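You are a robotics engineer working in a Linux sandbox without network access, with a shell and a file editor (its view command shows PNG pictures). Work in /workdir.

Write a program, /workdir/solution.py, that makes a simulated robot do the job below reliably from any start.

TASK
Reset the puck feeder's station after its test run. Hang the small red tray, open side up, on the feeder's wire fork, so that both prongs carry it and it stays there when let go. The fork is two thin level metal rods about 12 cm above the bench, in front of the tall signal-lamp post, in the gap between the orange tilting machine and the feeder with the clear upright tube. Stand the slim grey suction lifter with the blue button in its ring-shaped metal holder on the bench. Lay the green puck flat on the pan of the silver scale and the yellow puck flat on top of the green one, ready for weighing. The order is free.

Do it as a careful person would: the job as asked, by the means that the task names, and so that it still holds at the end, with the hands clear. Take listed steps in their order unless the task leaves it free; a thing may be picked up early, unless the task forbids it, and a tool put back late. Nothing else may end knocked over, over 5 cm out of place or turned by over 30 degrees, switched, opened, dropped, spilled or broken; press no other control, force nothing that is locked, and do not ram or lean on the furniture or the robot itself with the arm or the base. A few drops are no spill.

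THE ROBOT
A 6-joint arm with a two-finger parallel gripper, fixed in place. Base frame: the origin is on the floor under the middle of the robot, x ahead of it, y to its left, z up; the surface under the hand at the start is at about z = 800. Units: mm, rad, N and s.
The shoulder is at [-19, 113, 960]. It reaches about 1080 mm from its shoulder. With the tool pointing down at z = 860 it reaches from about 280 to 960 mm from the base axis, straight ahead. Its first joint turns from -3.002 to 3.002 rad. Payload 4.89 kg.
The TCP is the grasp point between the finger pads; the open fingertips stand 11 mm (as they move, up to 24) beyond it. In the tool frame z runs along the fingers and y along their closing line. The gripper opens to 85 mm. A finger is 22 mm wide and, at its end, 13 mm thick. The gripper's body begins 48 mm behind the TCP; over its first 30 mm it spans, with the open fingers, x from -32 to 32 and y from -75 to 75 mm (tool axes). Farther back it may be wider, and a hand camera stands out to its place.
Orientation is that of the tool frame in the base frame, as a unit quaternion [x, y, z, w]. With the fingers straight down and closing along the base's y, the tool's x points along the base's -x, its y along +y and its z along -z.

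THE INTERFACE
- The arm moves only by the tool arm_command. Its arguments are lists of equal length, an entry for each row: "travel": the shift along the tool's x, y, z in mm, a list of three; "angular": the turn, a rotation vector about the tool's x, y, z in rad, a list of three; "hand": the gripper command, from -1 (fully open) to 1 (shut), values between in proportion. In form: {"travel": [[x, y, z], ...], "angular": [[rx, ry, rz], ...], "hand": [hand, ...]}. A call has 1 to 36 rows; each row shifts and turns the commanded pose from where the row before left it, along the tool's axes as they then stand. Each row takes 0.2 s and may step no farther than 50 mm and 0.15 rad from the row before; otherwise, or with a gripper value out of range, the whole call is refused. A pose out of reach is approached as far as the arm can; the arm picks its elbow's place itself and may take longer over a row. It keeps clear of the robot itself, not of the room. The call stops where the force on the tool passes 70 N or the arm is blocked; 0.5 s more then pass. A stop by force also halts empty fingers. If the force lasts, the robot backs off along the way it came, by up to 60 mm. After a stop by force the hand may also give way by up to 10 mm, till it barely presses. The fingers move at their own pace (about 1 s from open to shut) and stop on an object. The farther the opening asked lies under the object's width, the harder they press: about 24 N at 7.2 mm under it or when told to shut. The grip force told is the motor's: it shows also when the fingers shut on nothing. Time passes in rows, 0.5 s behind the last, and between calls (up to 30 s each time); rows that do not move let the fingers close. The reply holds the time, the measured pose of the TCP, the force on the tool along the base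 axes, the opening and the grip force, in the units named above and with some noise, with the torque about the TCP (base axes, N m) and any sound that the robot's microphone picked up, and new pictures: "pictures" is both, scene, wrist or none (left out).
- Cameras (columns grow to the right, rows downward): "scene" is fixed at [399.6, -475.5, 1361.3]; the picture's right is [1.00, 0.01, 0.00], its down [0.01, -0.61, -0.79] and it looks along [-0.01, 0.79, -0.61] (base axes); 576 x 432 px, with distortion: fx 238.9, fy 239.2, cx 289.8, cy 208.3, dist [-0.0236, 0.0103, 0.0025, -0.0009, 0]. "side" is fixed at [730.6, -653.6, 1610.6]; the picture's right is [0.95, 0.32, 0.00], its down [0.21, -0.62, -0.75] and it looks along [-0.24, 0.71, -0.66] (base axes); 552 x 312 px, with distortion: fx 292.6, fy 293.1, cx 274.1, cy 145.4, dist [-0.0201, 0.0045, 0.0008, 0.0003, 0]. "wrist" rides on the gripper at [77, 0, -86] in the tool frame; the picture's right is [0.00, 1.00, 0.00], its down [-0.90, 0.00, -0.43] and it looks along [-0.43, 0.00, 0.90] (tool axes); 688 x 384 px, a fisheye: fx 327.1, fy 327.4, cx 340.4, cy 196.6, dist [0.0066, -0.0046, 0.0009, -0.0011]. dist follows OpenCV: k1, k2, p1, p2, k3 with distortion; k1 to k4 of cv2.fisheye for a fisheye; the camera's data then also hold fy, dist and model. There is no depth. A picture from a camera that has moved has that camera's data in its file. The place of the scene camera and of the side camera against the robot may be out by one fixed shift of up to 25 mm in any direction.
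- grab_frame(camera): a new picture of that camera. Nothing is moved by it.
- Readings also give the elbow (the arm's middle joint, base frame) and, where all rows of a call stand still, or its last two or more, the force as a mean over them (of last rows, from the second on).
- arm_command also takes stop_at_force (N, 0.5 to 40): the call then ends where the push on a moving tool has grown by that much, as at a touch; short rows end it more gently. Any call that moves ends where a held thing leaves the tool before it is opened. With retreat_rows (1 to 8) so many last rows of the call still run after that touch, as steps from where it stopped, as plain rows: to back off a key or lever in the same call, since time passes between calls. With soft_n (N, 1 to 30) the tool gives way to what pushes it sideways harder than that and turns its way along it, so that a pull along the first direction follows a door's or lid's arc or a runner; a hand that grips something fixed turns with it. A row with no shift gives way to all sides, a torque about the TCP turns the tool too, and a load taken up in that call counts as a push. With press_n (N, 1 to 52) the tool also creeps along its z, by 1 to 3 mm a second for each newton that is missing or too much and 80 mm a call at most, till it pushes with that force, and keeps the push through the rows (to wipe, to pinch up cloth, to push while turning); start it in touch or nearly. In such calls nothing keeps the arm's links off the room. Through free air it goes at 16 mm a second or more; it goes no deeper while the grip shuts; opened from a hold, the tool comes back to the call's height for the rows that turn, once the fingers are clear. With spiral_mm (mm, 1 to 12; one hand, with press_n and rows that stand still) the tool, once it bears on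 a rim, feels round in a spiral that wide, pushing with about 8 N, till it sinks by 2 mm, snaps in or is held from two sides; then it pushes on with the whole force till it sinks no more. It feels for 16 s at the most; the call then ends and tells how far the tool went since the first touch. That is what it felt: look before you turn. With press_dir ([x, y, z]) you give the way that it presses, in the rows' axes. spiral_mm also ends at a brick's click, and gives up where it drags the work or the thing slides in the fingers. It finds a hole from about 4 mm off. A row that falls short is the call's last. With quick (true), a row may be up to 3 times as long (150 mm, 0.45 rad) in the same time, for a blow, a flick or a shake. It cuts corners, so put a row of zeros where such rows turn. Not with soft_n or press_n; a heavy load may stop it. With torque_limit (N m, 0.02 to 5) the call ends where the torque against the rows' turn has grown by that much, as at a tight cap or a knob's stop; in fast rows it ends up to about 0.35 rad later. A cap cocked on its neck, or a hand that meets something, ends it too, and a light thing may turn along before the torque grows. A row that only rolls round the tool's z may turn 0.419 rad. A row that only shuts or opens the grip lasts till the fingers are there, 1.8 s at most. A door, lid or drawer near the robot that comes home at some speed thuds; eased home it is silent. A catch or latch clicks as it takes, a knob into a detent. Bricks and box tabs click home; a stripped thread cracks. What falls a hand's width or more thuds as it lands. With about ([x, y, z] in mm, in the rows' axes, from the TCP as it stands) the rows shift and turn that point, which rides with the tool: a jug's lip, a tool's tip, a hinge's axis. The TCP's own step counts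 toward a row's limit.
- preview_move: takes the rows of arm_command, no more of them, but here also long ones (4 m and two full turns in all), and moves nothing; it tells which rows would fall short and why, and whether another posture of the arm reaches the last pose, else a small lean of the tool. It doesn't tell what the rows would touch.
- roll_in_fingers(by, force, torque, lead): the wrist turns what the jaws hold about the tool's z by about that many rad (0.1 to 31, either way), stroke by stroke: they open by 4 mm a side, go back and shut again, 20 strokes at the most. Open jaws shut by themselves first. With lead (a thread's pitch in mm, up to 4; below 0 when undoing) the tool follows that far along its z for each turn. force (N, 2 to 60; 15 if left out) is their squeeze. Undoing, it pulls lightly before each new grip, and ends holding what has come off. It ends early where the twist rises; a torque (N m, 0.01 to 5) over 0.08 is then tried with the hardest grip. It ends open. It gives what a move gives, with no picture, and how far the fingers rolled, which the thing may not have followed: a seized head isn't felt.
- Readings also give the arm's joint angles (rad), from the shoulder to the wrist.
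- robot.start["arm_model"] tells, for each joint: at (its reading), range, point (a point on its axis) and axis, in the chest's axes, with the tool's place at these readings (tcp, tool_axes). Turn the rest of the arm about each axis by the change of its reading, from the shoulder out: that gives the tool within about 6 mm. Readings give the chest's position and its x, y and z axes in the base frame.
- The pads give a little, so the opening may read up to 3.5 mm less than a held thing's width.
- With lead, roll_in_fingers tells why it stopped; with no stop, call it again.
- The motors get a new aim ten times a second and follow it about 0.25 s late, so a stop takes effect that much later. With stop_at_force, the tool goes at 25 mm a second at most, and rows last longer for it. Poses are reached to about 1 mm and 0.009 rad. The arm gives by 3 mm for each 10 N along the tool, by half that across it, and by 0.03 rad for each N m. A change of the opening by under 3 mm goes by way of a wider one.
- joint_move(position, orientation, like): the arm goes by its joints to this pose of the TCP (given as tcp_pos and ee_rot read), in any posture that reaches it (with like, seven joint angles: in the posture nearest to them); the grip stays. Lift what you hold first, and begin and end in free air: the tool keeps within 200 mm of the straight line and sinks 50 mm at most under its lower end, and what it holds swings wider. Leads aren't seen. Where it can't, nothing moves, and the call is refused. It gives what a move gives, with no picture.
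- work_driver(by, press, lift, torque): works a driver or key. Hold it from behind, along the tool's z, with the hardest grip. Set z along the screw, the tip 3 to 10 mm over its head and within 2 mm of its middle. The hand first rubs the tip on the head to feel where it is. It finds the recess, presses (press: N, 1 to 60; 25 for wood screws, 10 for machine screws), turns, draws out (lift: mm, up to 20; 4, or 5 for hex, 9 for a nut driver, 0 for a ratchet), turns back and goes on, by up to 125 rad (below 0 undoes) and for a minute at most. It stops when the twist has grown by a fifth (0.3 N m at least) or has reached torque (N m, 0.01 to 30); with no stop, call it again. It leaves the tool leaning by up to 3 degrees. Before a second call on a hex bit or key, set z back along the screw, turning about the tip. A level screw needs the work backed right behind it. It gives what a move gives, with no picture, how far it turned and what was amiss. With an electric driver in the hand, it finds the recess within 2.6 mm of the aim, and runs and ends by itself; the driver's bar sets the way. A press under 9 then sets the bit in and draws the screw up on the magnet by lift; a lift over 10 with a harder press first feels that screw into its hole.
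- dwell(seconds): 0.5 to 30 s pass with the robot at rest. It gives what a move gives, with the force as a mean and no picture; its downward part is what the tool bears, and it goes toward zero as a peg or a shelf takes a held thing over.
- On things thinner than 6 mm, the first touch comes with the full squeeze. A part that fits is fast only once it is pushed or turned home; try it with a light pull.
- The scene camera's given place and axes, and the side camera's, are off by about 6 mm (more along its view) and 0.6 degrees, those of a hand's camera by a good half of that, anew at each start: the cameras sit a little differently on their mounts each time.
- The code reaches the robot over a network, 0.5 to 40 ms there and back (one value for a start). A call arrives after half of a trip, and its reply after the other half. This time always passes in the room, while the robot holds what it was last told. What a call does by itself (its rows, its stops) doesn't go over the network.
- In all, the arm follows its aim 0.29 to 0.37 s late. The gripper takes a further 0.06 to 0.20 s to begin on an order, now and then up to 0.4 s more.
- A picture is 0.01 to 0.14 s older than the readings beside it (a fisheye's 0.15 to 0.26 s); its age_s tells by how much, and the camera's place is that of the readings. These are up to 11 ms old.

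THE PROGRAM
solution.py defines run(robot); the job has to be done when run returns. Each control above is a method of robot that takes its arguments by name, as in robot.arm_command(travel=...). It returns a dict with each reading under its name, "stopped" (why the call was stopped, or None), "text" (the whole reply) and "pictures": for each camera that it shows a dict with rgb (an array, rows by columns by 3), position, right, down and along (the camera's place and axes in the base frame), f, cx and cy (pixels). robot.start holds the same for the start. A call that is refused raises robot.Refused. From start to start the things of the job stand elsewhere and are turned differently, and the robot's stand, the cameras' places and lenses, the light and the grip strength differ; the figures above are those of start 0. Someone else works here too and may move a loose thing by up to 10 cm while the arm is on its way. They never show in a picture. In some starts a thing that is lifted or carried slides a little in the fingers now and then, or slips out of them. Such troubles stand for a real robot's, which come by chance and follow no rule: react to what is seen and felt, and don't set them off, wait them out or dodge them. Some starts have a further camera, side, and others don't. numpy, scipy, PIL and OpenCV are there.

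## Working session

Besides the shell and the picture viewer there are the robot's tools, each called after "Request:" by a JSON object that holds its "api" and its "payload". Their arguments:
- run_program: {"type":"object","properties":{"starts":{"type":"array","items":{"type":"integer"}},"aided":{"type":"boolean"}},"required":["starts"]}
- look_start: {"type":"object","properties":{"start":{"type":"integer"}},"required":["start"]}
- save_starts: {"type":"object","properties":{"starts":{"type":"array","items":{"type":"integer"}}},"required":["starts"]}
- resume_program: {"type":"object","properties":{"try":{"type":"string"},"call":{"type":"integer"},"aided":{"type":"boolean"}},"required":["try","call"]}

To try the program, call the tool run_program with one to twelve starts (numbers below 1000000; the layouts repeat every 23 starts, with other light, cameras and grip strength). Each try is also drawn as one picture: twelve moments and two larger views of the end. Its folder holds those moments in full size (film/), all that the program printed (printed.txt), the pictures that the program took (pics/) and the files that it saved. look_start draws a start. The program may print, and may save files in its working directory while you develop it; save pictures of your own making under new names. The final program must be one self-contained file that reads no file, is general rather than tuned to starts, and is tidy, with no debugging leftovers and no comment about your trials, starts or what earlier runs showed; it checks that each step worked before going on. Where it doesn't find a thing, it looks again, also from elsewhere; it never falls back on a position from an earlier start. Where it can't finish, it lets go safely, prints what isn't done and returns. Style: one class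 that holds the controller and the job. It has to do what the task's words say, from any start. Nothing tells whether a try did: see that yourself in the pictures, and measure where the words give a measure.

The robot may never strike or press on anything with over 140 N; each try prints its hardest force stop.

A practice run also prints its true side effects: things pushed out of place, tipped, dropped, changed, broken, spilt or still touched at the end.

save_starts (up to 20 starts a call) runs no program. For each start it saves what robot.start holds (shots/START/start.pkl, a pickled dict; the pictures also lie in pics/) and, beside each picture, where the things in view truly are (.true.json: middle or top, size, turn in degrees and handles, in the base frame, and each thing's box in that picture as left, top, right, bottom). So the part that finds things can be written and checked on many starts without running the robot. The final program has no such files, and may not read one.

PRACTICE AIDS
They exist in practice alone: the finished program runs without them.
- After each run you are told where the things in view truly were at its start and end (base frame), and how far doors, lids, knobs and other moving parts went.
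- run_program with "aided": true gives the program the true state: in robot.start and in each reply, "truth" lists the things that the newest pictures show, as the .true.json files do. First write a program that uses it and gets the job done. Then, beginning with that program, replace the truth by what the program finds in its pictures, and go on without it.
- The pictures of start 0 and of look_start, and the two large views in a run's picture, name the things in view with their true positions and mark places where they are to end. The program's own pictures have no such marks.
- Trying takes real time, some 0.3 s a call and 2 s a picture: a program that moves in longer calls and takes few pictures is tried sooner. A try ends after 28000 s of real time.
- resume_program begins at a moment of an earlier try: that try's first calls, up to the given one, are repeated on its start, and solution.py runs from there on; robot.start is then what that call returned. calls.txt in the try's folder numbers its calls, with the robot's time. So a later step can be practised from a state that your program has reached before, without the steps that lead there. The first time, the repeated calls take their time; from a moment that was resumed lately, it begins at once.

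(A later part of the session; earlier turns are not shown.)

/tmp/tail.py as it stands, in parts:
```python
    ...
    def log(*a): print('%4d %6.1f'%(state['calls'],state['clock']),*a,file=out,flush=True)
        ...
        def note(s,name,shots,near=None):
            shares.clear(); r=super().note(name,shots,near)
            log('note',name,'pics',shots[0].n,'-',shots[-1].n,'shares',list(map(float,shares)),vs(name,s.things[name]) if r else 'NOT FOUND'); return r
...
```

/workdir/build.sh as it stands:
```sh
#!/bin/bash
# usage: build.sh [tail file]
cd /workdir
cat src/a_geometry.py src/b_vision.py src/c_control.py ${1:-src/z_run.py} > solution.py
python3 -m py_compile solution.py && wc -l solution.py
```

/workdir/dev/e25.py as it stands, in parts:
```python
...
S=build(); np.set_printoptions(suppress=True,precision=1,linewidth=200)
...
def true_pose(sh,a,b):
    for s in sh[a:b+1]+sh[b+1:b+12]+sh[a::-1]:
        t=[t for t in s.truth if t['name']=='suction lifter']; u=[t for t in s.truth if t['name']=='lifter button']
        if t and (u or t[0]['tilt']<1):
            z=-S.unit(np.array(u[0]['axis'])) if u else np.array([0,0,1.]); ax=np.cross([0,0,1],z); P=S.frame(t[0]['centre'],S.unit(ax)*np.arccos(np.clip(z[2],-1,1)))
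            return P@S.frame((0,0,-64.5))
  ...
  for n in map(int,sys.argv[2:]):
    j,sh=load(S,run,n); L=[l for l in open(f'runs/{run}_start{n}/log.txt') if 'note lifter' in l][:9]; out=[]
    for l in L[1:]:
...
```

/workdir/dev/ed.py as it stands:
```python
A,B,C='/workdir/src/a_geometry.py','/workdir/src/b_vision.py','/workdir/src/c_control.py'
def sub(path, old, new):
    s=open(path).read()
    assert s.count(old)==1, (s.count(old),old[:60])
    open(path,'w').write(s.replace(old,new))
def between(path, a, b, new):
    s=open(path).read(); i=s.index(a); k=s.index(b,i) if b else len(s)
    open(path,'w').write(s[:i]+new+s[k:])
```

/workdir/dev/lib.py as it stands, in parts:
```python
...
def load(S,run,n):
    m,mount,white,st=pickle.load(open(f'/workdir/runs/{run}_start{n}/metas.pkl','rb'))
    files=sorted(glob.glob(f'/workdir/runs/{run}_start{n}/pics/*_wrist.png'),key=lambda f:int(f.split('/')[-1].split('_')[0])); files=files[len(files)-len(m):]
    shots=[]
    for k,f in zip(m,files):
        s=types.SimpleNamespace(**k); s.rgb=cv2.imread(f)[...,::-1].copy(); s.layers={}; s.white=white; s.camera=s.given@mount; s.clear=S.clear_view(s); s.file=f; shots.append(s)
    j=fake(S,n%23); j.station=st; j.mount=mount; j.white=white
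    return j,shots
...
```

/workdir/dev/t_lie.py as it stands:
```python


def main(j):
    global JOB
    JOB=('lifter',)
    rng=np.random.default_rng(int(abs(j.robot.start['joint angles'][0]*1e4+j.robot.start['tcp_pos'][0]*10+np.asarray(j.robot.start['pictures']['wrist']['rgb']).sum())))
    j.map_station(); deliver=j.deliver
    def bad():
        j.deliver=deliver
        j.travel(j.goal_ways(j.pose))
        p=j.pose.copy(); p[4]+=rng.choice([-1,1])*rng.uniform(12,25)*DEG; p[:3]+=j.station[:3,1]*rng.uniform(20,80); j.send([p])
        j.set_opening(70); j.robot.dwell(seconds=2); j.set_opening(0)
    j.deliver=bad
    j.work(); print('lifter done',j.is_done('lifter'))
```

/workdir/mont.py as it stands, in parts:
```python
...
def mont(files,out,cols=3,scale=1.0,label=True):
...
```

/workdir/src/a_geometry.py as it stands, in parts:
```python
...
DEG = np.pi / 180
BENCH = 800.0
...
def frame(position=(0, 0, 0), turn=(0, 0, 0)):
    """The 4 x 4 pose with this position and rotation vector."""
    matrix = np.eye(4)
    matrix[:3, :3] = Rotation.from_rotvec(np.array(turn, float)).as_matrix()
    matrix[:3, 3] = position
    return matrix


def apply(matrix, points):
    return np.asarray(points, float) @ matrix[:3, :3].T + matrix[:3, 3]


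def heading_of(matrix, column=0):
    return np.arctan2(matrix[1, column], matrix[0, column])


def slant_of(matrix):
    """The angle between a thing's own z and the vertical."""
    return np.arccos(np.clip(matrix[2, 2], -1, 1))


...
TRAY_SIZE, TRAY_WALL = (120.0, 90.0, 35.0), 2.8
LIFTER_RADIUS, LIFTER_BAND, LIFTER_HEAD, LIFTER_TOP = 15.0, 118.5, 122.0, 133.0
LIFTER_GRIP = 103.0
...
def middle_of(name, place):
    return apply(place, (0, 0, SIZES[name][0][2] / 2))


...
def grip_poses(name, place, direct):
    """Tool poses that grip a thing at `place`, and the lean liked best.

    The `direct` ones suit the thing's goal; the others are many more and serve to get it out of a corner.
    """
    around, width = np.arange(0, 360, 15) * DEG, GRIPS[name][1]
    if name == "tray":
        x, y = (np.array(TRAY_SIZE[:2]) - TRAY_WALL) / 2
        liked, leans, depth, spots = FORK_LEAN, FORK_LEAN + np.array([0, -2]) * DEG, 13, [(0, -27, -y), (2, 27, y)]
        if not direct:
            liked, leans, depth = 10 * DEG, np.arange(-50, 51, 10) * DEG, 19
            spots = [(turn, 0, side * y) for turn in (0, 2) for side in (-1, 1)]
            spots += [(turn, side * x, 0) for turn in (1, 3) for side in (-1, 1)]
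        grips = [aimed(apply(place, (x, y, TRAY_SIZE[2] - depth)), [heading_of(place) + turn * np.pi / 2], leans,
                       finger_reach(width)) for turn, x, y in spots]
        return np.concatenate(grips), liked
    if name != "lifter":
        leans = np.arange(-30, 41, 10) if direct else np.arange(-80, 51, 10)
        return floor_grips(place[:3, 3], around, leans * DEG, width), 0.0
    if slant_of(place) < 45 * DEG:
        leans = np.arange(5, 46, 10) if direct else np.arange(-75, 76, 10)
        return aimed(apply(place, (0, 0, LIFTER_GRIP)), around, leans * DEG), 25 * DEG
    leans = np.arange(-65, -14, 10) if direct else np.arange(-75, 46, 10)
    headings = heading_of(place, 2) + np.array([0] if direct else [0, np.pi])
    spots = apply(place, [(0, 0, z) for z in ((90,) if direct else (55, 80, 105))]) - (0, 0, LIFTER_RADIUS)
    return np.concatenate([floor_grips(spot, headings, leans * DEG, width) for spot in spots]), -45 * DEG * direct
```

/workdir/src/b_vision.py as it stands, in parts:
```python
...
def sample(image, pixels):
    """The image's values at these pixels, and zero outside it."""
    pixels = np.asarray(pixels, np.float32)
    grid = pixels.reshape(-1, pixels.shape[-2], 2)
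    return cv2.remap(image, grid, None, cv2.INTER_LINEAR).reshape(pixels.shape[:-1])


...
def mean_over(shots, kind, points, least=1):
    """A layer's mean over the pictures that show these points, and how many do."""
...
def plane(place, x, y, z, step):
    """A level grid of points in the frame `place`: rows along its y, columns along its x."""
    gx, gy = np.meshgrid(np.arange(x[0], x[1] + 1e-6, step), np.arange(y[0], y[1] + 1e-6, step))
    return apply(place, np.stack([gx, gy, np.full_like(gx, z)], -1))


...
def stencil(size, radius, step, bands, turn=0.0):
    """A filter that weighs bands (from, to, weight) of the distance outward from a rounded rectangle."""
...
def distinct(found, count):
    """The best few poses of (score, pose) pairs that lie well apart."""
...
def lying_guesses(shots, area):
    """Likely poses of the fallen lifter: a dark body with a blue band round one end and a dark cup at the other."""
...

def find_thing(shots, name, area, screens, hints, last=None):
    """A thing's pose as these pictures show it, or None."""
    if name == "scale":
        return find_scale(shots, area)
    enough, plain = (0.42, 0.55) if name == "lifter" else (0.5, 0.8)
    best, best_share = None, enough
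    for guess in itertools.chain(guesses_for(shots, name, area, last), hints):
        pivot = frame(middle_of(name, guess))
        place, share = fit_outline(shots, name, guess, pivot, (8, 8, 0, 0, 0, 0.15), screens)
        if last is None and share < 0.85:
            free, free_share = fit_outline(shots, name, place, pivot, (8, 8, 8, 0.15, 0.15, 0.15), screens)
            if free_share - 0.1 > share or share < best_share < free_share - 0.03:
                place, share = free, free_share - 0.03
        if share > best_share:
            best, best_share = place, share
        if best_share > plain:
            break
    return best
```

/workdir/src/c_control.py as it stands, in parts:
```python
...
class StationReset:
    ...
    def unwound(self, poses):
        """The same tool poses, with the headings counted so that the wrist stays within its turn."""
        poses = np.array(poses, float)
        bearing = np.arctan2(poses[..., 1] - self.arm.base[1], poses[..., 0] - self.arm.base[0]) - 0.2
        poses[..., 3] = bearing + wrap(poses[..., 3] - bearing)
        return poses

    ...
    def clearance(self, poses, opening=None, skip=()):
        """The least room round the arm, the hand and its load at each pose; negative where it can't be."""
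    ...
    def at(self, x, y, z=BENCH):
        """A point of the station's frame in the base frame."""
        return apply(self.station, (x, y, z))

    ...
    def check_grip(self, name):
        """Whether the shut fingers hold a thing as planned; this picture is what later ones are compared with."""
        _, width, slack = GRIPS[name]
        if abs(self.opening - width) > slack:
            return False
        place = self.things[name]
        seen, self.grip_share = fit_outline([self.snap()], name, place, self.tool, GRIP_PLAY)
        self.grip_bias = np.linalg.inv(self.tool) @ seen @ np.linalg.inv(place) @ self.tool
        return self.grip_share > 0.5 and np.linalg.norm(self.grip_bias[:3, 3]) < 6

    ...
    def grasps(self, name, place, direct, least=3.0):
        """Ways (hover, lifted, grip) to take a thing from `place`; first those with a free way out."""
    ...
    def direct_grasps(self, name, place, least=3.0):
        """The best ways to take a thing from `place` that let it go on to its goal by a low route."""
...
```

View /tmp/m.png

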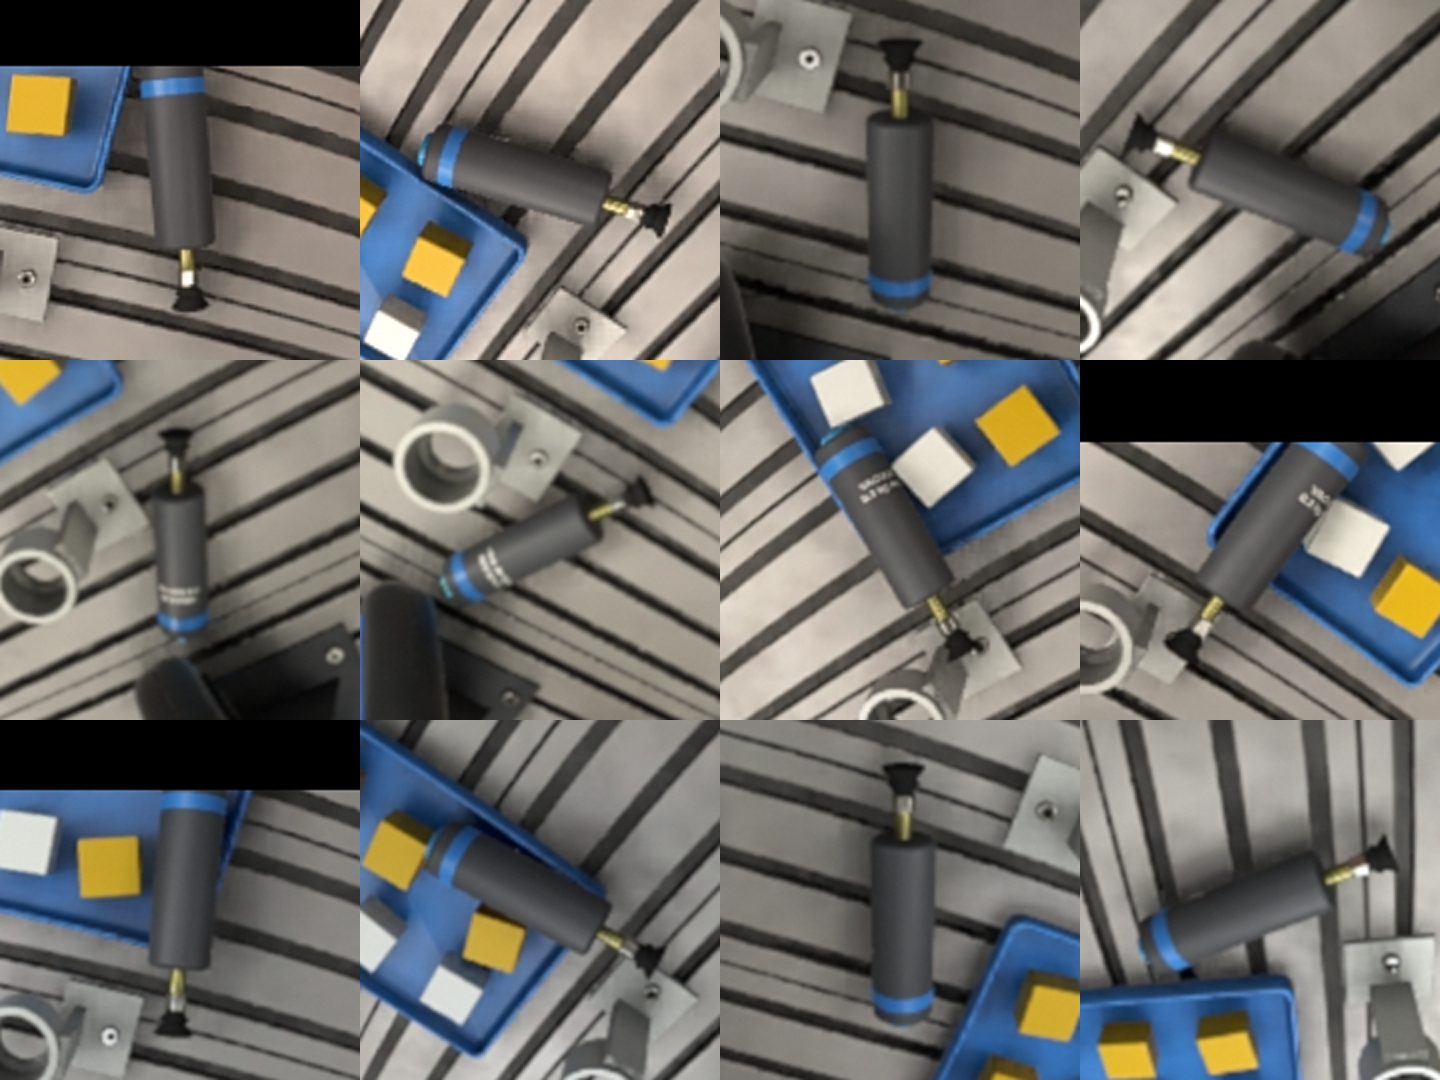

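```bash
cd /workdir && cat > /tmp/t3.py <<'E'
import sys; sys.path.insert(0,'dev')
from e25 import *
ims=[]
for n,a,b in ((1,13,14),(7,16,17),(15,13,14),(9,15,21),(9,13,14),(15,15,21),(4,13,14),(12,16,17)):
    j,sh=load(S,'017',n); T=true_pose(sh,a,b); shots=sh[a:b+1]; m=S.middle_of('lifter',T)
    F=S.frame(T[:3,3]*(1,1,0),(0,0,S.heading_of(T,2)))
    print(n,a,m,'white',j.white)
    for z in (819,831):
        g=S.plane(F,(-20,160),(-45,45),z,1.0)
        d=S.mean_over(shots,'dark',g,2)[0][::-1]; bl=S.mean_over(shots,'blue',g,2)[0][::-1]; y=S.mean_over(shots,'yellow',g,2)[0][::-1]
        ims.append((np.stack([bl,y,d],-1)*255).astype(np.uint8))
        if z==819: print('  dark along',(d[40:51].mean(0)[::10]*100).round(),'\n  across',(d[:,70:110].mean(1)[::5]*100).round())
mont(ims,'/tmp/m.png',4,2)
E
python3 /tmp/t3.py
```

```text
1 13 [582.1 357.2 816. ] white [161. 150. 140.]
  dark along [ 2. 52. 76. 73. 19. 31. 40. 39. 39. 40. 40. 40. 41. 37.  9.  6. 21. 34. 19.] 
  across [ 4.  4. 22. 33. 38. 37. 43. 24. 30. 40. 48. 61. 65. 58. 45. 33. 25. 20. 19.]
7 16 [ 498.8 -741.9  816. ] white [151. 144. 135.]
  dark along [18. 59. 55. 78. 24. 29. 44. 43. 43. 44. 44. 47. 49. 50.  3. 52. 58. 26. 20.] 
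  across [22. 23. 29. 37. 48. 59. 63. 62. 49. 45. 37. 33. 43. 25. 25. 23. 22. 20. 19.]
15 13 [772.8 -51.9 816. ] white [161. 155. 143.]
  dark along [59. 18. 87. 62. 36. 44. 42. 34. 33. 33. 34. 34.  2. 38.  5. 44. 51. 64. 71.] 
  across [17. 15. 16. 20. 26. 33. 46. 52. 42. 33. 27. 42. 52. 40. 30. 22. 16.  5.  3.]
9 15 [ 709.  -176.   828.7] white [165. 157. 147.]
  dark along [30. 47. 47. 43. 47. 39. 56. 48. 48. 48. 35. 45. 38. 23. 39. 29. 11. 10.  7.] 
  across [18. 19. 21. 23. 29. 33. 45. 45. 39. 44. 51. 57. 50. 29. 25. 23. 21. 18. 16.]
9 13 [ 709.  -176.   828.7] white [165. 157. 147.]
  dark along [ 0. 23. 70. 25. 40. 49. 42. 43. 43. 43. 44. 45. 20. 47.  0. 26.  5.  5.  2.] 
  across [15. 17. 18. 18. 20. 26. 45. 39. 38. 43. 53. 58. 62. 29. 25. 23. 19. 16. 11.]
15 15 [772.8 -51.9 816. ] white [161. 155. 143.]
  dark along [20. 52. 83. 68. 25. 51. 59. 37. 37. 37. 38. 37. 16. 23. 20. 19. 48. 59. 69.] 
  across [19. 21. 25. 30. 36. 43. 52. 55. 46. 37. 29. 40. 50. 41. 31. 24. 18. 15. 16.]
4 13 [ 384.4 -607.9  827.7] white [138. 137. 133.]
  dark along [66.  4. 68. 25. 40. 41. 45. 45. 45. 45. 45. 45. 45. 44.  0. 17. 17. 13.  7.] 
  across [ 4.  5.  5.  6. 12. 43. 36. 38. 36. 44. 55. 63. 63. 42. 54. 50. 44. 37. 30.]
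12 16 [529.1 420.2 816. ] white [152. 150. 145.]
  dark along [ 2. 47. 73. 72. 20. 41. 44. 43. 44. 45. 45. 45. 46. 47.  0. 46.  8. 67. 16.] 
  across [27. 26. 27. 24. 24. 25. 40. 34. 35. 45. 54. 63. 68. 61. 54. 43. 34. 26. 24.]
```

View /tmp/m.png

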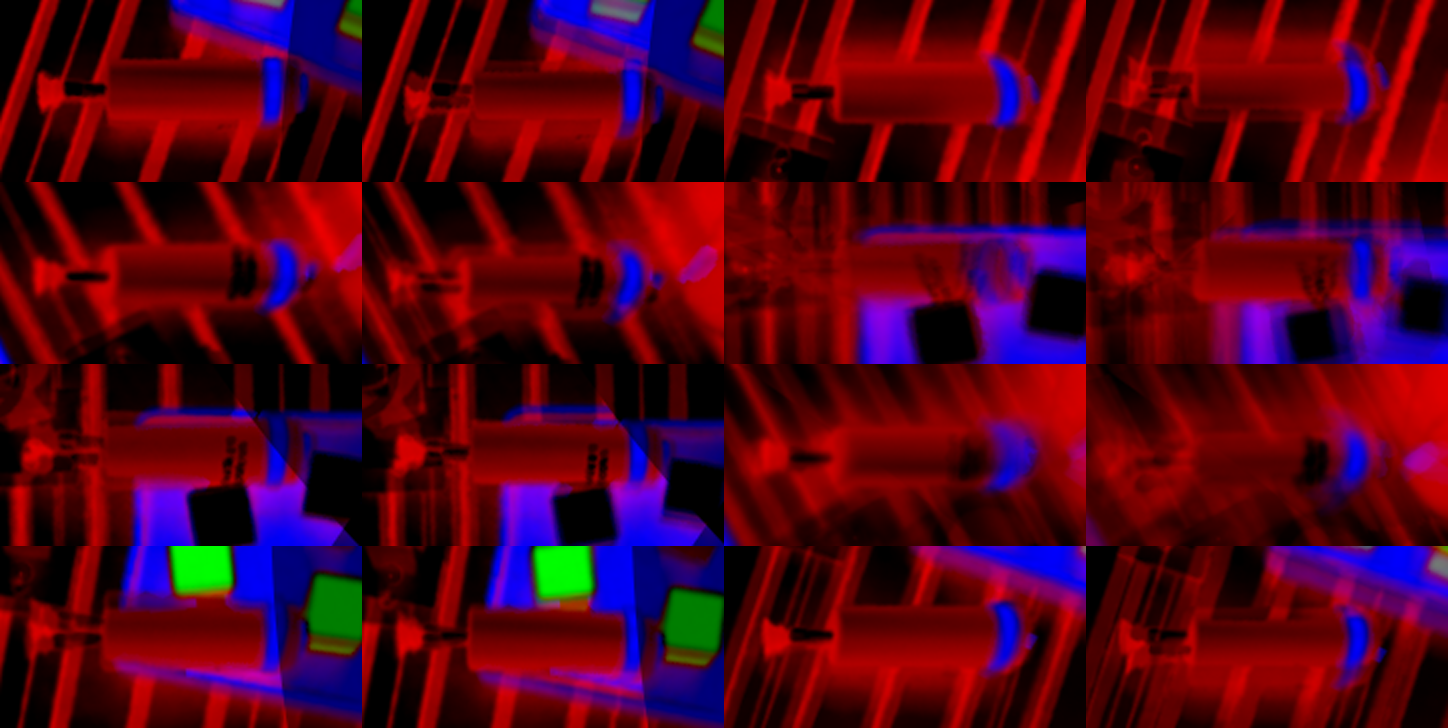

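```bash
cd /workdir && cat > /tmp/p.py <<'E'
import sys; sys.path.insert(0,'dev')
from ed import *
between(B,'def lying_guesses','def prong_offset','''def lying_guesses(shots, area):
    """Likely poses of the fallen lifter: from a blue stripe a smooth dark body leads to a thin neck and a black cup."""
    step, turns, found = 2.0, np.arange(0, 360, 3) * DEG, []
    stripe_filter = stencil((10, 10), 5, step, [(-5, 0, 1), (4, 12, -1)])
    for height, slope in ((LIFTER_RADIUS + 1, 0.0), (LIFTER_RADIUS + 12, 0.15), (LIFTER_RADIUS + 6, -0.12)):
        lift = slope * (LIFTER_BAND - LIFTER_TOP / 2)
        grid = plane(*area, BENCH + height + lift, step)
        blue, _ = mean_over(shots, "blue", grid + (0, 0, LIFTER_RADIUS - 2))
        dark, _ = mean_over(shots, "dark", grid + (0, 0, 2 - lift))
        rows, columns = np.unravel_index(np.argsort(-cv2.filter2D(blue, -1, stripe_filter), None)[:400], blue.shape)

        def probe(image, along, aside):
            offsets = (np.array(along)[:, None] - LIFTER_BAND + 1j * np.array(aside)).ravel() / step
            spots = (columns + 1j * rows)[:, None, None] + np.exp(1j * turns)[:, None] * offsets
            values = [sample(image, np.stack([part.real, part.imag], -1)) for part in np.array_split(spots, 4)]
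            return np.concatenate(values).reshape(len(rows), len(turns), len(along), len(aside))

        body = probe(dark, range(42, 95, 5), (-10, -3, 3, 10))
        rough = np.abs(np.diff(body, axis=2)).mean((2, 3))
        cup = probe(dark, (2, 6), (-4, 4)).mean((2, 3)) - probe(dark, (16, 22, 28), (0,)).mean((2, 3))
        stripe = probe(blue, (116, 120), (-9, 0, 9)).mean(2).min(2) - probe(blue, (80, 103), (-9, 0, 9)).mean(2).max(2)
        scores = np.maximum(stripe, 0) * (np.minimum(body.mean(2).min(2), 0.4) - 3 * rough + 0.3 * cup)
        for spot, turn in zip(*np.unravel_index(np.argsort(-scores, None)[:50], scores.shape)):
            band = frame(grid[rows[spot], columns[spot]], (0, 0, turns[turn] + heading_of(area[0])))
            found.append((scores[spot, turn], band @ frame(turn=(0, np.pi / 2 - slope, 0)) @ frame((0, 0, -LIFTER_BAND))))
    return distinct(found, 3)


''')
E
python3 /tmp/p.py
cat > /tmp/t4.py <<'E'
import sys; sys.path.insert(0,'dev')
from e25 import *
for n in map(int,sys.argv[1:]):
    j,sh=load(S,'017',n); L=[l for l in open(f'runs/017_start{n}/log.txt') if 'note lifter' in l][:8]
    for l in L[1:]:
        a,b=map(int,re.search(r'pics (\d+) - (\d+)',l).groups()); T=true_pose(sh,a,b); shots=sh[a:b+1]; m=S.middle_of('lifter',T)
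        if S.slant_of(T)<0.7: continue
        area=(S.frame(m*(1,1,0)+(20,20,0),(0,0,S.heading_of(j.station))),(-150,150),(-150,150)) if b-a<2 else (j.station,*S.WORK_AREA)
        t=time.time(); G=S.lying_guesses(shots,area)
        print(n,'%d-%d'%(a,b),'tilt %d'%(S.slant_of(T)/S.DEG),[(S.middle_of('lifter',P)-m).round().astype(int).tolist()+[round(np.arccos(min(1,P[:3,2]@T[:3,2]))/S.DEG)] for P in G],'%.1fs'%(time.time()-t))
E
(python3 /tmp/t4.py 1 4 7 > /tmp/o1 2>&1 & python3 /tmp/t4.py 9 12 15 > /tmp/o2 2>&1; wait; cat /tmp/o1 /tmp/o2)
```

```text
1 13-14 tilt 90 [[1, 1, 5, 7], [2, 2, 0, 2], [-5, 5, 5, 9]] 0.8s
1 15-15 tilt 90 [[2, 2, 0, 2], [2, 2, 5, 7], [7, 0, 0, 7]] 0.7s
1 16-17 tilt 90 [[0, 3, 0, 1], [5, 1, 5, 8], [7, 0, 0, 7]] 0.8s
1 18-24 tilt 90 [[2, 2, 0, 1], [1, 2, 5, 7], [-5, 5, 5, 11]] 3.2s
1 25-32 tilt 90 [[1, 2, 5, 7], [2, 2, 0, 1], [-4, 6, 0, 5]] 4.0s
1 33-39 tilt 90 [[2, 2, 0, 1], [1, 2, 5, 7], [-5, 5, 5, 11]] 3.3s
4 13-14 tilt 98 [[3, 1, -12, 8], [1, -1, -7, 5], [7, 3, -12, 35]] 0.7s
4 15-21 tilt 98 [[3, -3, -12, 9], [4, 3, -12, 13], [1, -5, -7, 14]] 3.4s
4 22-29 tilt 98 [[1, -5, -12, 9], [3, -2, -7, 2], [7, 3, -12, 8]] 3.7s
4 30-36 tilt 98 [[3, -3, -12, 9], [4, 3, -12, 13], [3, 0, -7, 11]] 3.4s
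4 37-44 tilt 98 [[1, -5, -12, 9], [6, 1, -12, 8], [4, -4, -7, 2]] 3.7s
4 45-51 tilt 98 [[3, -3, -12, 9], [4, 3, -12, 13], [1, -5, -7, 14]] 3.7s
7 13-14 tilt 89 [[-2, 0, 5, 7], [-2, -1, 0, 3], [0, 4, 0, 6]] 0.7s
7 15-15 tilt 89 [[-1, -2, 5, 7], [0, 1, 0, 3], [-3, -4, 0, 6]] 0.6s
7 16-17 tilt 89 [[-2, 0, 5, 7], [-2, -1, 0, 3], [0, 4, 0, 6]] 0.7s
7 18-18 tilt 89 [[-1, -2, 5, 7], [-2, 1, 0, 3], [-3, -4, 0, 6]] 0.6s
7 19-20 tilt 89 [[-1, 1, 5, 7], [-2, -1, 0, 3], [0, 4, 0, 6]] 0.8s
7 21-21 tilt 89 [[-2, 0, 0, 0], [-2, -1, 5, 8], [2, 6, 0, 6]] 0.8s
9 13-14 tilt 98 [[0, 0, -8, 2], [0, -3, -13, 9], [-1, -6, -8, 8]] 0.9s
9 15-21 tilt 98 [[0, -6, -13, 12], [1, -2, -13, 9], [1, -1, -8, 14]] 3.6s
9 22-29 tilt 98 [[0, -3, -8, 5], [1, -2, -13, 9], [0, -6, -13, 12]] 4.1s
9 30-36 tilt 98 [[0, -6, -13, 12], [1, -2, -13, 9], [2, 0, -8, 8]] 3.2s
9 37-44 tilt 98 [[0, -3, -8, 5], [1, -2, -13, 9], [-31, 168, -8, 90]] 4.1s
9 45-51 tilt 98 [[1, -1, -13, 9], [1, -2, -13, 16], [2, -2, -8, 8]] 3.6s
12 13-14 tilt 90 [[1, 1, 5, 7], [2, 1, 0, 3], [-4, 5, 0, 3]] 0.7s
12 15-15 tilt 90 [[1, 1, 0, 0], [0, 1, 5, 7], [7, -2, 0, 9]] 0.7s
12 16-17 tilt 90 [[1, 1, 5, 7], [2, 1, 0, 3], [-4, 4, 0, 6]] 0.7s
12 18-24 tilt 90 [[1, 0, 0, 0], [2, 0, 5, 8], [-5, 4, 0, 6]] 3.3s
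12 25-25 tilt 90 [[1, 1, 0, 0], [2, 1, 5, 8], [7, -2, 0, 9]] 0.6s
12 26-27 tilt 90 [[1, 1, 5, 7], [2, 1, 0, 3], [-4, 4, 0, 6]] 0.7s
15 13-14 tilt 89 [[-2, -1, 5, 7], [-3, 0, 0, 2], [87, -50, 5, 173]] 0.8s
15 15-21 tilt 89 [[-3, 0, 0, 1], [-1, 1, 5, 7], [1, 10, 0, 11]] 3.1s
15 22-29 tilt 89 [[-1, 0, 0, 1], [-2, 0, 5, 8], [7, 11, 0, 20]] 3.1s
15 30-36 tilt 89 [[-3, 0, 0, 1], [-1, 1, 5, 7], [1, 10, 0, 11]] 3.7s
15 37-44 tilt 89 [[-1, 0, 0, 1], [-2, 0, 5, 8], [7, 9, 5, 18]] 4.1s
15 45-51 tilt 89 [[-3, 0, 0, 1], [-1, 1, 5, 7], [1, 10, 0, 11]] 3.3s
```

```bash
cd /workdir && cat > /tmp/p.py <<'E'
import sys; sys.path.insert(0,'dev')
from ed import *
sub(B,'''((LIFTER_RADIUS + 1, 0.0), (LIFTER_RADIUS + 12, 0.15), (LIFTER_RADIUS + 6, -0.12))''','''((16, 0.0), (28, -0.14), (27, 0.25))''')
E
python3 /tmp/p.py; sed -i 's/\[:9\]; out/[:7]; out/' dev/e25.py
(python3 dev/e25.py 017 1 4 7 > /tmp/o1 2>&1 & python3 dev/e25.py 017 9 12 15 > /tmp/o2 2>&1; wait; cat /tmp/o1 /tmp/o2)
```

```text
1 11-11 tilt 0 [0.63] .. [] err [0.7 0.3 0. ] 0.0 0.3s
1 13-14 tilt 90 [0.07, 0.07] .. [0.49, 0.5, 0.26, 0.5, 0.49, 0.5] err [0.9 0.5 0. ] 0.2 7.3s
1 15-15 tilt 90 [0.47, 0.07] .. [0.44] err [1.3 1.3 0. ] 0.1 2.9s
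1 16-17 tilt 90 [0.12, 0.22] .. [0.49, 0.47, 0.32, 0.47, 0.49, 0.47] err [1.3 1.3 0. ] 0.2 7.2s
1 18-24 tilt 90 [0.15, 0.2] .. [0.51, 0.51, 0.51, 0.51, 0.51, 0.51] err [ 1.3  0.7 -0. ] 0.0 15.5s
1 25-32 tilt 90 [0.12, 0.19] .. [0.6, 0.64] err [ 1.3  1.3 -0. ] 0.2 13.2s
4 11-11 tilt 0 [0.62] .. [] err [1.4 0.  0. ] 0.0 0.3s
4 13-14 tilt 98 [0.12, 0.16] .. [0.5, 0.52, 0.34, 0.47, 0.34, 0.47] err [1.3 0.7 0.3] 0.2 6.8s
4 15-21 tilt 98 [0.11, 0.15] .. [0.5, 0.5, 0.5, 0.5, 0.3, 0.5] err [ 1.5 -0.1  0.3] 0.1 17.2s
4 22-29 tilt 98 [0.12, 0.23] .. [0.49, 0.53, 0.4, 0.52, 0.39, 0.52] err [ 3.3 -0.7  0.3] 0.1 15.9s
4 30-36 tilt 98 [0.12, 0.18] .. [0.49, 0.5, 0.49, 0.5, 0.21, 0.5] err [1.7 0.1 0.3] 0.1 16.6s
4 37-44 tilt 98 [0.1, 0.26] .. [0.52, 0.5, 0.4, 0.5, 0.4, 0.5] err [ 2.8 -0.3  0.3] 0.6 16.4s
7 11-11 tilt 0 [0.57] .. [] err [-0.6 -0.1  0. ] 0.0 0.3s
7 13-14 tilt 89 [0.12, 0.19] .. [0.52, 0.52, 0.34, 0.51, 0.53, 0.52] err [-0.1 -0.8  0. ] 0.1 7.7s
7 15-15 tilt 89 [0.56] .. [] err [ 0.4 -0.9  0. ] 0.0 0.3s
7 16-17 tilt 89 [0.19, 0.2] .. [0.5, 0.51, 0.31, 0.51, 0.5, 0.52] err [ 0.1 -1.   0. ] 0.0 7.6s
7 18-18 tilt 89 [0.54, 0.08] .. [0.51] err [ 0.4 -1.   0. ] 0.1 2.8s
7 19-20 tilt 89 [0.19, 0.19] .. [0.53, 0.53, 0.36, 0.53, 0.53, 0.53] err [ 0.3 -1.2  0. ] 0.1 7.0s
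9 11-11 tilt 0 [0.54, 0.47] .. [0.12] err [-0.9 -0.1  0.5] 0.0 2.5s
9 13-14 tilt 98 [0.19, 0.18] .. [0.48, 0.47, 0.36, 0.48, 0.35, 0.48] err [-0.8 -1.1 -0.7] 0.6 6.9s
9 15-21 tilt 98 [0.14, 0.21] .. [0.47, 0.5, 0.46, 0.49, 0.3, 0.46] err [-0.5 -1.3 -0.7] 0.7 17.5s
9 22-29 tilt 98 [0.13, 0.21] .. [0.52, 0.54, 0.4, 0.54, 0.37, 0.53] err [-0.1 -1.6 -0.7] 0.8 15.9s
9 30-36 tilt 98 [0.12, 0.22] .. [0.45, 0.45, 0.29, 0.45, 0.44, 0.45] err [-0.4 -1.3 -0.7] 0.7 16.6s
9 37-44 tilt 98 [0.14, 0.21] .. [0.55, 0.55, 0.36, 0.54, 0.37, 0.53] err [-0.6 -1.6 -0.7] 0.8 16.9s
12 11-11 tilt 0 [0.62] .. [] err [-0.6 -0.6  0. ] 0.0 0.3s
12 13-14 tilt 90 [0.11, 0.22] .. [0.59, 0.62] err [0.6 0.7 0. ] 0.1 4.9s
12 15-15 tilt 90 [0.67] .. [] err [0.9 0.2 0. ] 0.1 0.3s
12 16-17 tilt 90 [0.12, 0.17] .. [0.48, 0.44, 0.3, 0.46, 0.47, 0.44] err [0.5 0.3 0. ] 0.1 7.3s
12 18-24 tilt 90 [0.11, 0.19] .. [0.53, 0.55, 0.53, 0.55, 0.31, 0.56] err [ 0.3 -0.  -0. ] 0.2 17.3s
12 25-25 tilt 90 [0.6] .. [] err [1.  0.5 0. ] 0.1 0.3s
15 11-11 tilt 0 [0.52, 0.42] .. [0.12] err [-0.5  0.   0. ] 0.0 2.4s
15 13-14 tilt 89 [0.14, 0.17] .. [0.49, 0.5, 0.35, 0.5, 0.18, 0.22] err [-2.9  0.5  0. ] 0.1 6.7s
15 15-21 tilt 89 [0.12, 0.2] .. [0.5, 0.52, 0.5, 0.52, 0.28, 0.52] err [-2.   0.1  0. ] 0.1 14.8s
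15 22-29 tilt 89 [0.18, 0.24] .. [0.4, 0.4, 0.31, 0.41, 0.26, 0.41] NOT FOUND 17.5s
15 30-36 tilt 89 [0.1, 0.17] .. [0.52, 0.53, 0.53, 0.53, 0.28, 0.52] err [-1.7 -0.1  0. ] 0.0 15.7s
15 37-44 tilt 89 [0.22, 0.25] .. [0.42, 0.44, 0.36, 0.41, 0.25, 0.44] err [-2.7  0.5  0. ] 0.1 15.8s
```

```bash
cd /workdir && grep -h -A3 "PICK lifter" runs/016*/log.txt runs/017*/log.txt | grep -E "picked|BAD" | cut -c1-200; grep -h "BAD GRIP" runs/01[3-7]*/log.txt | cut -c1-150; grep -h "grip lifter" runs/016*/log.txt runs/017*/log.txt | cut -c1-150; grep -h picked runs/016*/log.txt | awk '{print $NF}' | sort | tr '\n' ' '
```

```text
  60   78.8 picked [  63.4 -622.5  938.    15.2   24.7] w 30.7 F [-0.3, 0.1, -1.7] 24.1 bias [ 0.4 -0.1 -0.7] [-0.  -0.5  0. ] share 0.74
  56   72.8 picked [  76.7 -389.8  937.8   29.9   24.7] w 30.5 F [0.4, 0.5, -2.6] 24.6 bias [ 0.9  1.2 -1.7] [ 0.4 -0.6 -0.2] share 0.71
  61   77.4 picked [  22.4 -589.6  936.2   14.9   24.8] w 30.3 F [0.4, 0.4, -1.2] 40.5 bias [-0.1 -0.5 -0.4] [-0.1 -0.5  0.1] share 0.73
  59   76.7 picked [  98.7 -623.4  937.9   15.1   24.9] w 30.8 F [0.0, -0.1, -1.7] 24.0 bias [ 0.2  1.1 -0.2] [ 0.5 -0.6 -0.2] share 0.78
  58   76.5 picked [ 169.  -616.4  938.4   14.8   24.6] w 30.9 F [0.6, -0.4, -0.8] 22.7 bias [ 1.1 -0.4 -1.5] [-0.3 -0.9  0.1] share 0.73
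  63   75.7 picked [  45.8 -605.7  937.5   14.8   25.1] w 30.4 F [0.1, -0.3, -1.5] 30.0 bias [-0.1  0.1 -0.1] [ 0.1 -0.3 -0. ] share 0.70
 671 1120.0 picked [  18.1 -695.4  863.5 -161.7  -25.1] w 30.8 F [0.4, 0.5, -1.6] 29.5 bias [-3.3  1.   1.5] [-0.2  5.8  0. ] share 0.62
  58   72.8 picked [ 201.3 -621.5  936.8  -30.1   25. ] w 30.7 F [0.4, 0.9, -0.9] 24.9 bias [ 0.5 -0.2 -0.5] [-0.1 -0.5  0.1] share 0.64
  56   69.4 picked [  60.7 -518.   937.9   15.2   25. ] w 30.9 F [0.2, 0.4, -1.6] 26.6 bias [ 0.6  1.5 -1.5] [ 0.8 -0.6 -0.4] share 0.74
  59   75.5 picked [ 227.  -553.   936.6   14.8   25. ] w 30.7 F [0.7, -0.1, -2.1] 32.3 bias [ 0.5  0.1 -0.1] [ 0.1 -0.5 -0. ] share 0.68
 179  269.7 picked [ 160.2 -679.3  863.1   17.4   24.9] w 30.6 F [-0.1, -0.1, -1.7] 31.6 bias [-0.2 -0.4  1.8] [ 0.  -0.4 -0.1] share 0.70
  56   79.2 picked [ 216.4 -614.7  937.4  -30.    24.9] w 30.9 F [0.6, 0.5, -1.1] 24.6 bias [ 0.6 -0.7 -1.3] [-0.4 -0.7  0.2] share 0.75
 107  149.4 BAD GRIP w 0.0 0.6194690265486725 [ 0.4  0.8 -0.4]
 130  202.8 BAD GRIP w 0.0 0.9 [-0.2  0.3 -0.6]
 104  146.1 BAD GRIP w 2.8 0.34523809523809523 [ 5.2  0.4 -4.8]
 133  177.1 BAD GRIP w 0.1 0.96 [ 0.1 -0.8 -0.4]
 102  135.4 BAD GRIP w 0.0 0.7837837837837838 [ 0.2  1.1 -0.2]
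 332  510.0 BAD GRIP w 30.7 0.4845360824742268 [-2.1 -0.1  1.8]
1889 2923.2 BAD GRIP w 30.8 0.4536082474226804 [-2.2  0.4  2.3]
  65   83.0 grip lifter pic 13 shares 1 [0.68] 0.68
  61   79.0 grip lifter pic 13 shares 1 [0.65] 0.65
  66   83.1 grip lifter pic 13 shares 1 [0.66] 0.66
  64   80.9 grip lifter pic 13 shares 1 [0.71] 0.71
 676 1126.6 grip lifter pic 150 shares 1 [0.75] 0.75
 688 1142.5 grip lifter pic 151 shares 1 [0.77] 0.77
 704 1166.7 grip lifter pic 152 shares 1 [0.78] 0.78
 186  278.8 grip lifter pic 36 shares 1 [0.77] 0.77
0.71 0.73 0.74 0.78 0.89 0.90 0.91 0.91 0.91 0.92 0.92 0.96 0.97 1.00 1.00 1.00 1.00 1.00 1.00 
```

```bash
cd /workdir && cat > /tmp/p.py <<'E'
import sys; sys.path.insert(0,'dev')
from ed import *
sub(B,'''    enough, plain = (0.42, 0.55) if name == "lifter" else (0.5, 0.8)
''','''    enough, plain = shares_of(name)
''')
sub(B,'''def find_thing(''','''def shares_of(name):
    """The share of a thing's outline that has to show, and the share that leaves no doubt."""
    return (0.36, 0.47) if name == "lifter" else (0.5, 0.8)


def find_thing(''')
sub(C,'''self.grip_share > 0.5 and''','''self.grip_share > shares_of(name)[0] and''')
sub(A,'''    spots = apply(place, [(0, 0, z) for z in ((90,) if direct else (55, 80, 105))]) - (0, 0, LIFTER_RADIUS)
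''','''    spots = apply(place, [(0, 0, z) for z in ((90,) if direct else (50, 75, 100))])
    propped = middle_of(name, place)[2] > BENCH + LIFTER_RADIUS + 6
    spots[:, 2] -= 8 if propped and not direct else LIFTER_RADIUS
''')
sub(A,"LIFTER_RADIUS, LIFTER_BAND, LIFTER_HEAD, LIFTER_TOP = 15.0, 118.5, 122.0, 133.0","LIFTER_RADIUS, LIFTER_BAND, LIFTER_TOP = 15.0, 118.5, 133.0")
E
python3 /tmp/p.py; grep -n LIFTER_HEAD src/*
sed -i 's/    global JOB/    global JOB, MOST_TRIES\n    MOST_TRIES=5/' dev/t_lie.py
cat > /tmp/t5.py <<'E'
import sys; sys.path.insert(0,'dev')
from e25 import *
for n in (1,4,7,9,15):
    j,sh=load(S,'017',n); T=true_pose(sh,13,14); j.things=dict(sh[13].things); j.things['lifter']=T; j.pose=j.unwound(np.r_[j.at(0,-500,1100),S.heading_of(j.station),0])
    j.note('lifter',sh[13:15],S.middle_of('lifter',T)); T=j.things['lifter']
    d=j.direct_grasps('lifter',T); g=j.grasps('lifter',T,False,0)
    print(n,len(d),len(g),[ (np.round(w[-1,4]/S.DEG), S.apply(np.linalg.inv(T),w[-1,:3]).round().tolist(),round(j.clearance(w,60,('lifter',)).min(),1)) for w in d[:1]+g[:2]])
E
python3 /tmp/t5.py
```

```text
1 0 19 [(np.float64(-5.0), [-12.0, 0.0, 49.0], np.float64(6.3)), (np.float64(5.0), [-12.0, -0.0, 51.0], np.float64(5.5))]
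4 0 34 [(np.float64(-5.0), [-19.0, -0.0, 46.0], np.float64(5.3)), (np.float64(5.0), [-19.0, -0.0, 48.0], np.float64(5.3))]
7 0 22 [(np.float64(15.0), [-13.0, -0.0, 72.0], np.float64(20.0)), (np.float64(25.0), [-14.0, 0.0, 69.0], np.float64(21.4))]
9 0 34 [(np.float64(-5.0), [-19.0, 0.0, 46.0], np.float64(5.4)), (np.float64(5.0), [-19.0, 0.0, 48.0], np.float64(5.3))]
15 0 6 [(np.float64(25.0), [-14.0, 0.0, 44.0], np.float64(1.0)), (np.float64(-25.0), [-14.0, 0.0, 44.0], np.float64(1.0))]
```

```bash
cd /workdir && cat dev/log.py dev/t_lie.py > /tmp/tail.py; ./build.sh /tmp/tail.py
```

```text
1486 solution.py
```

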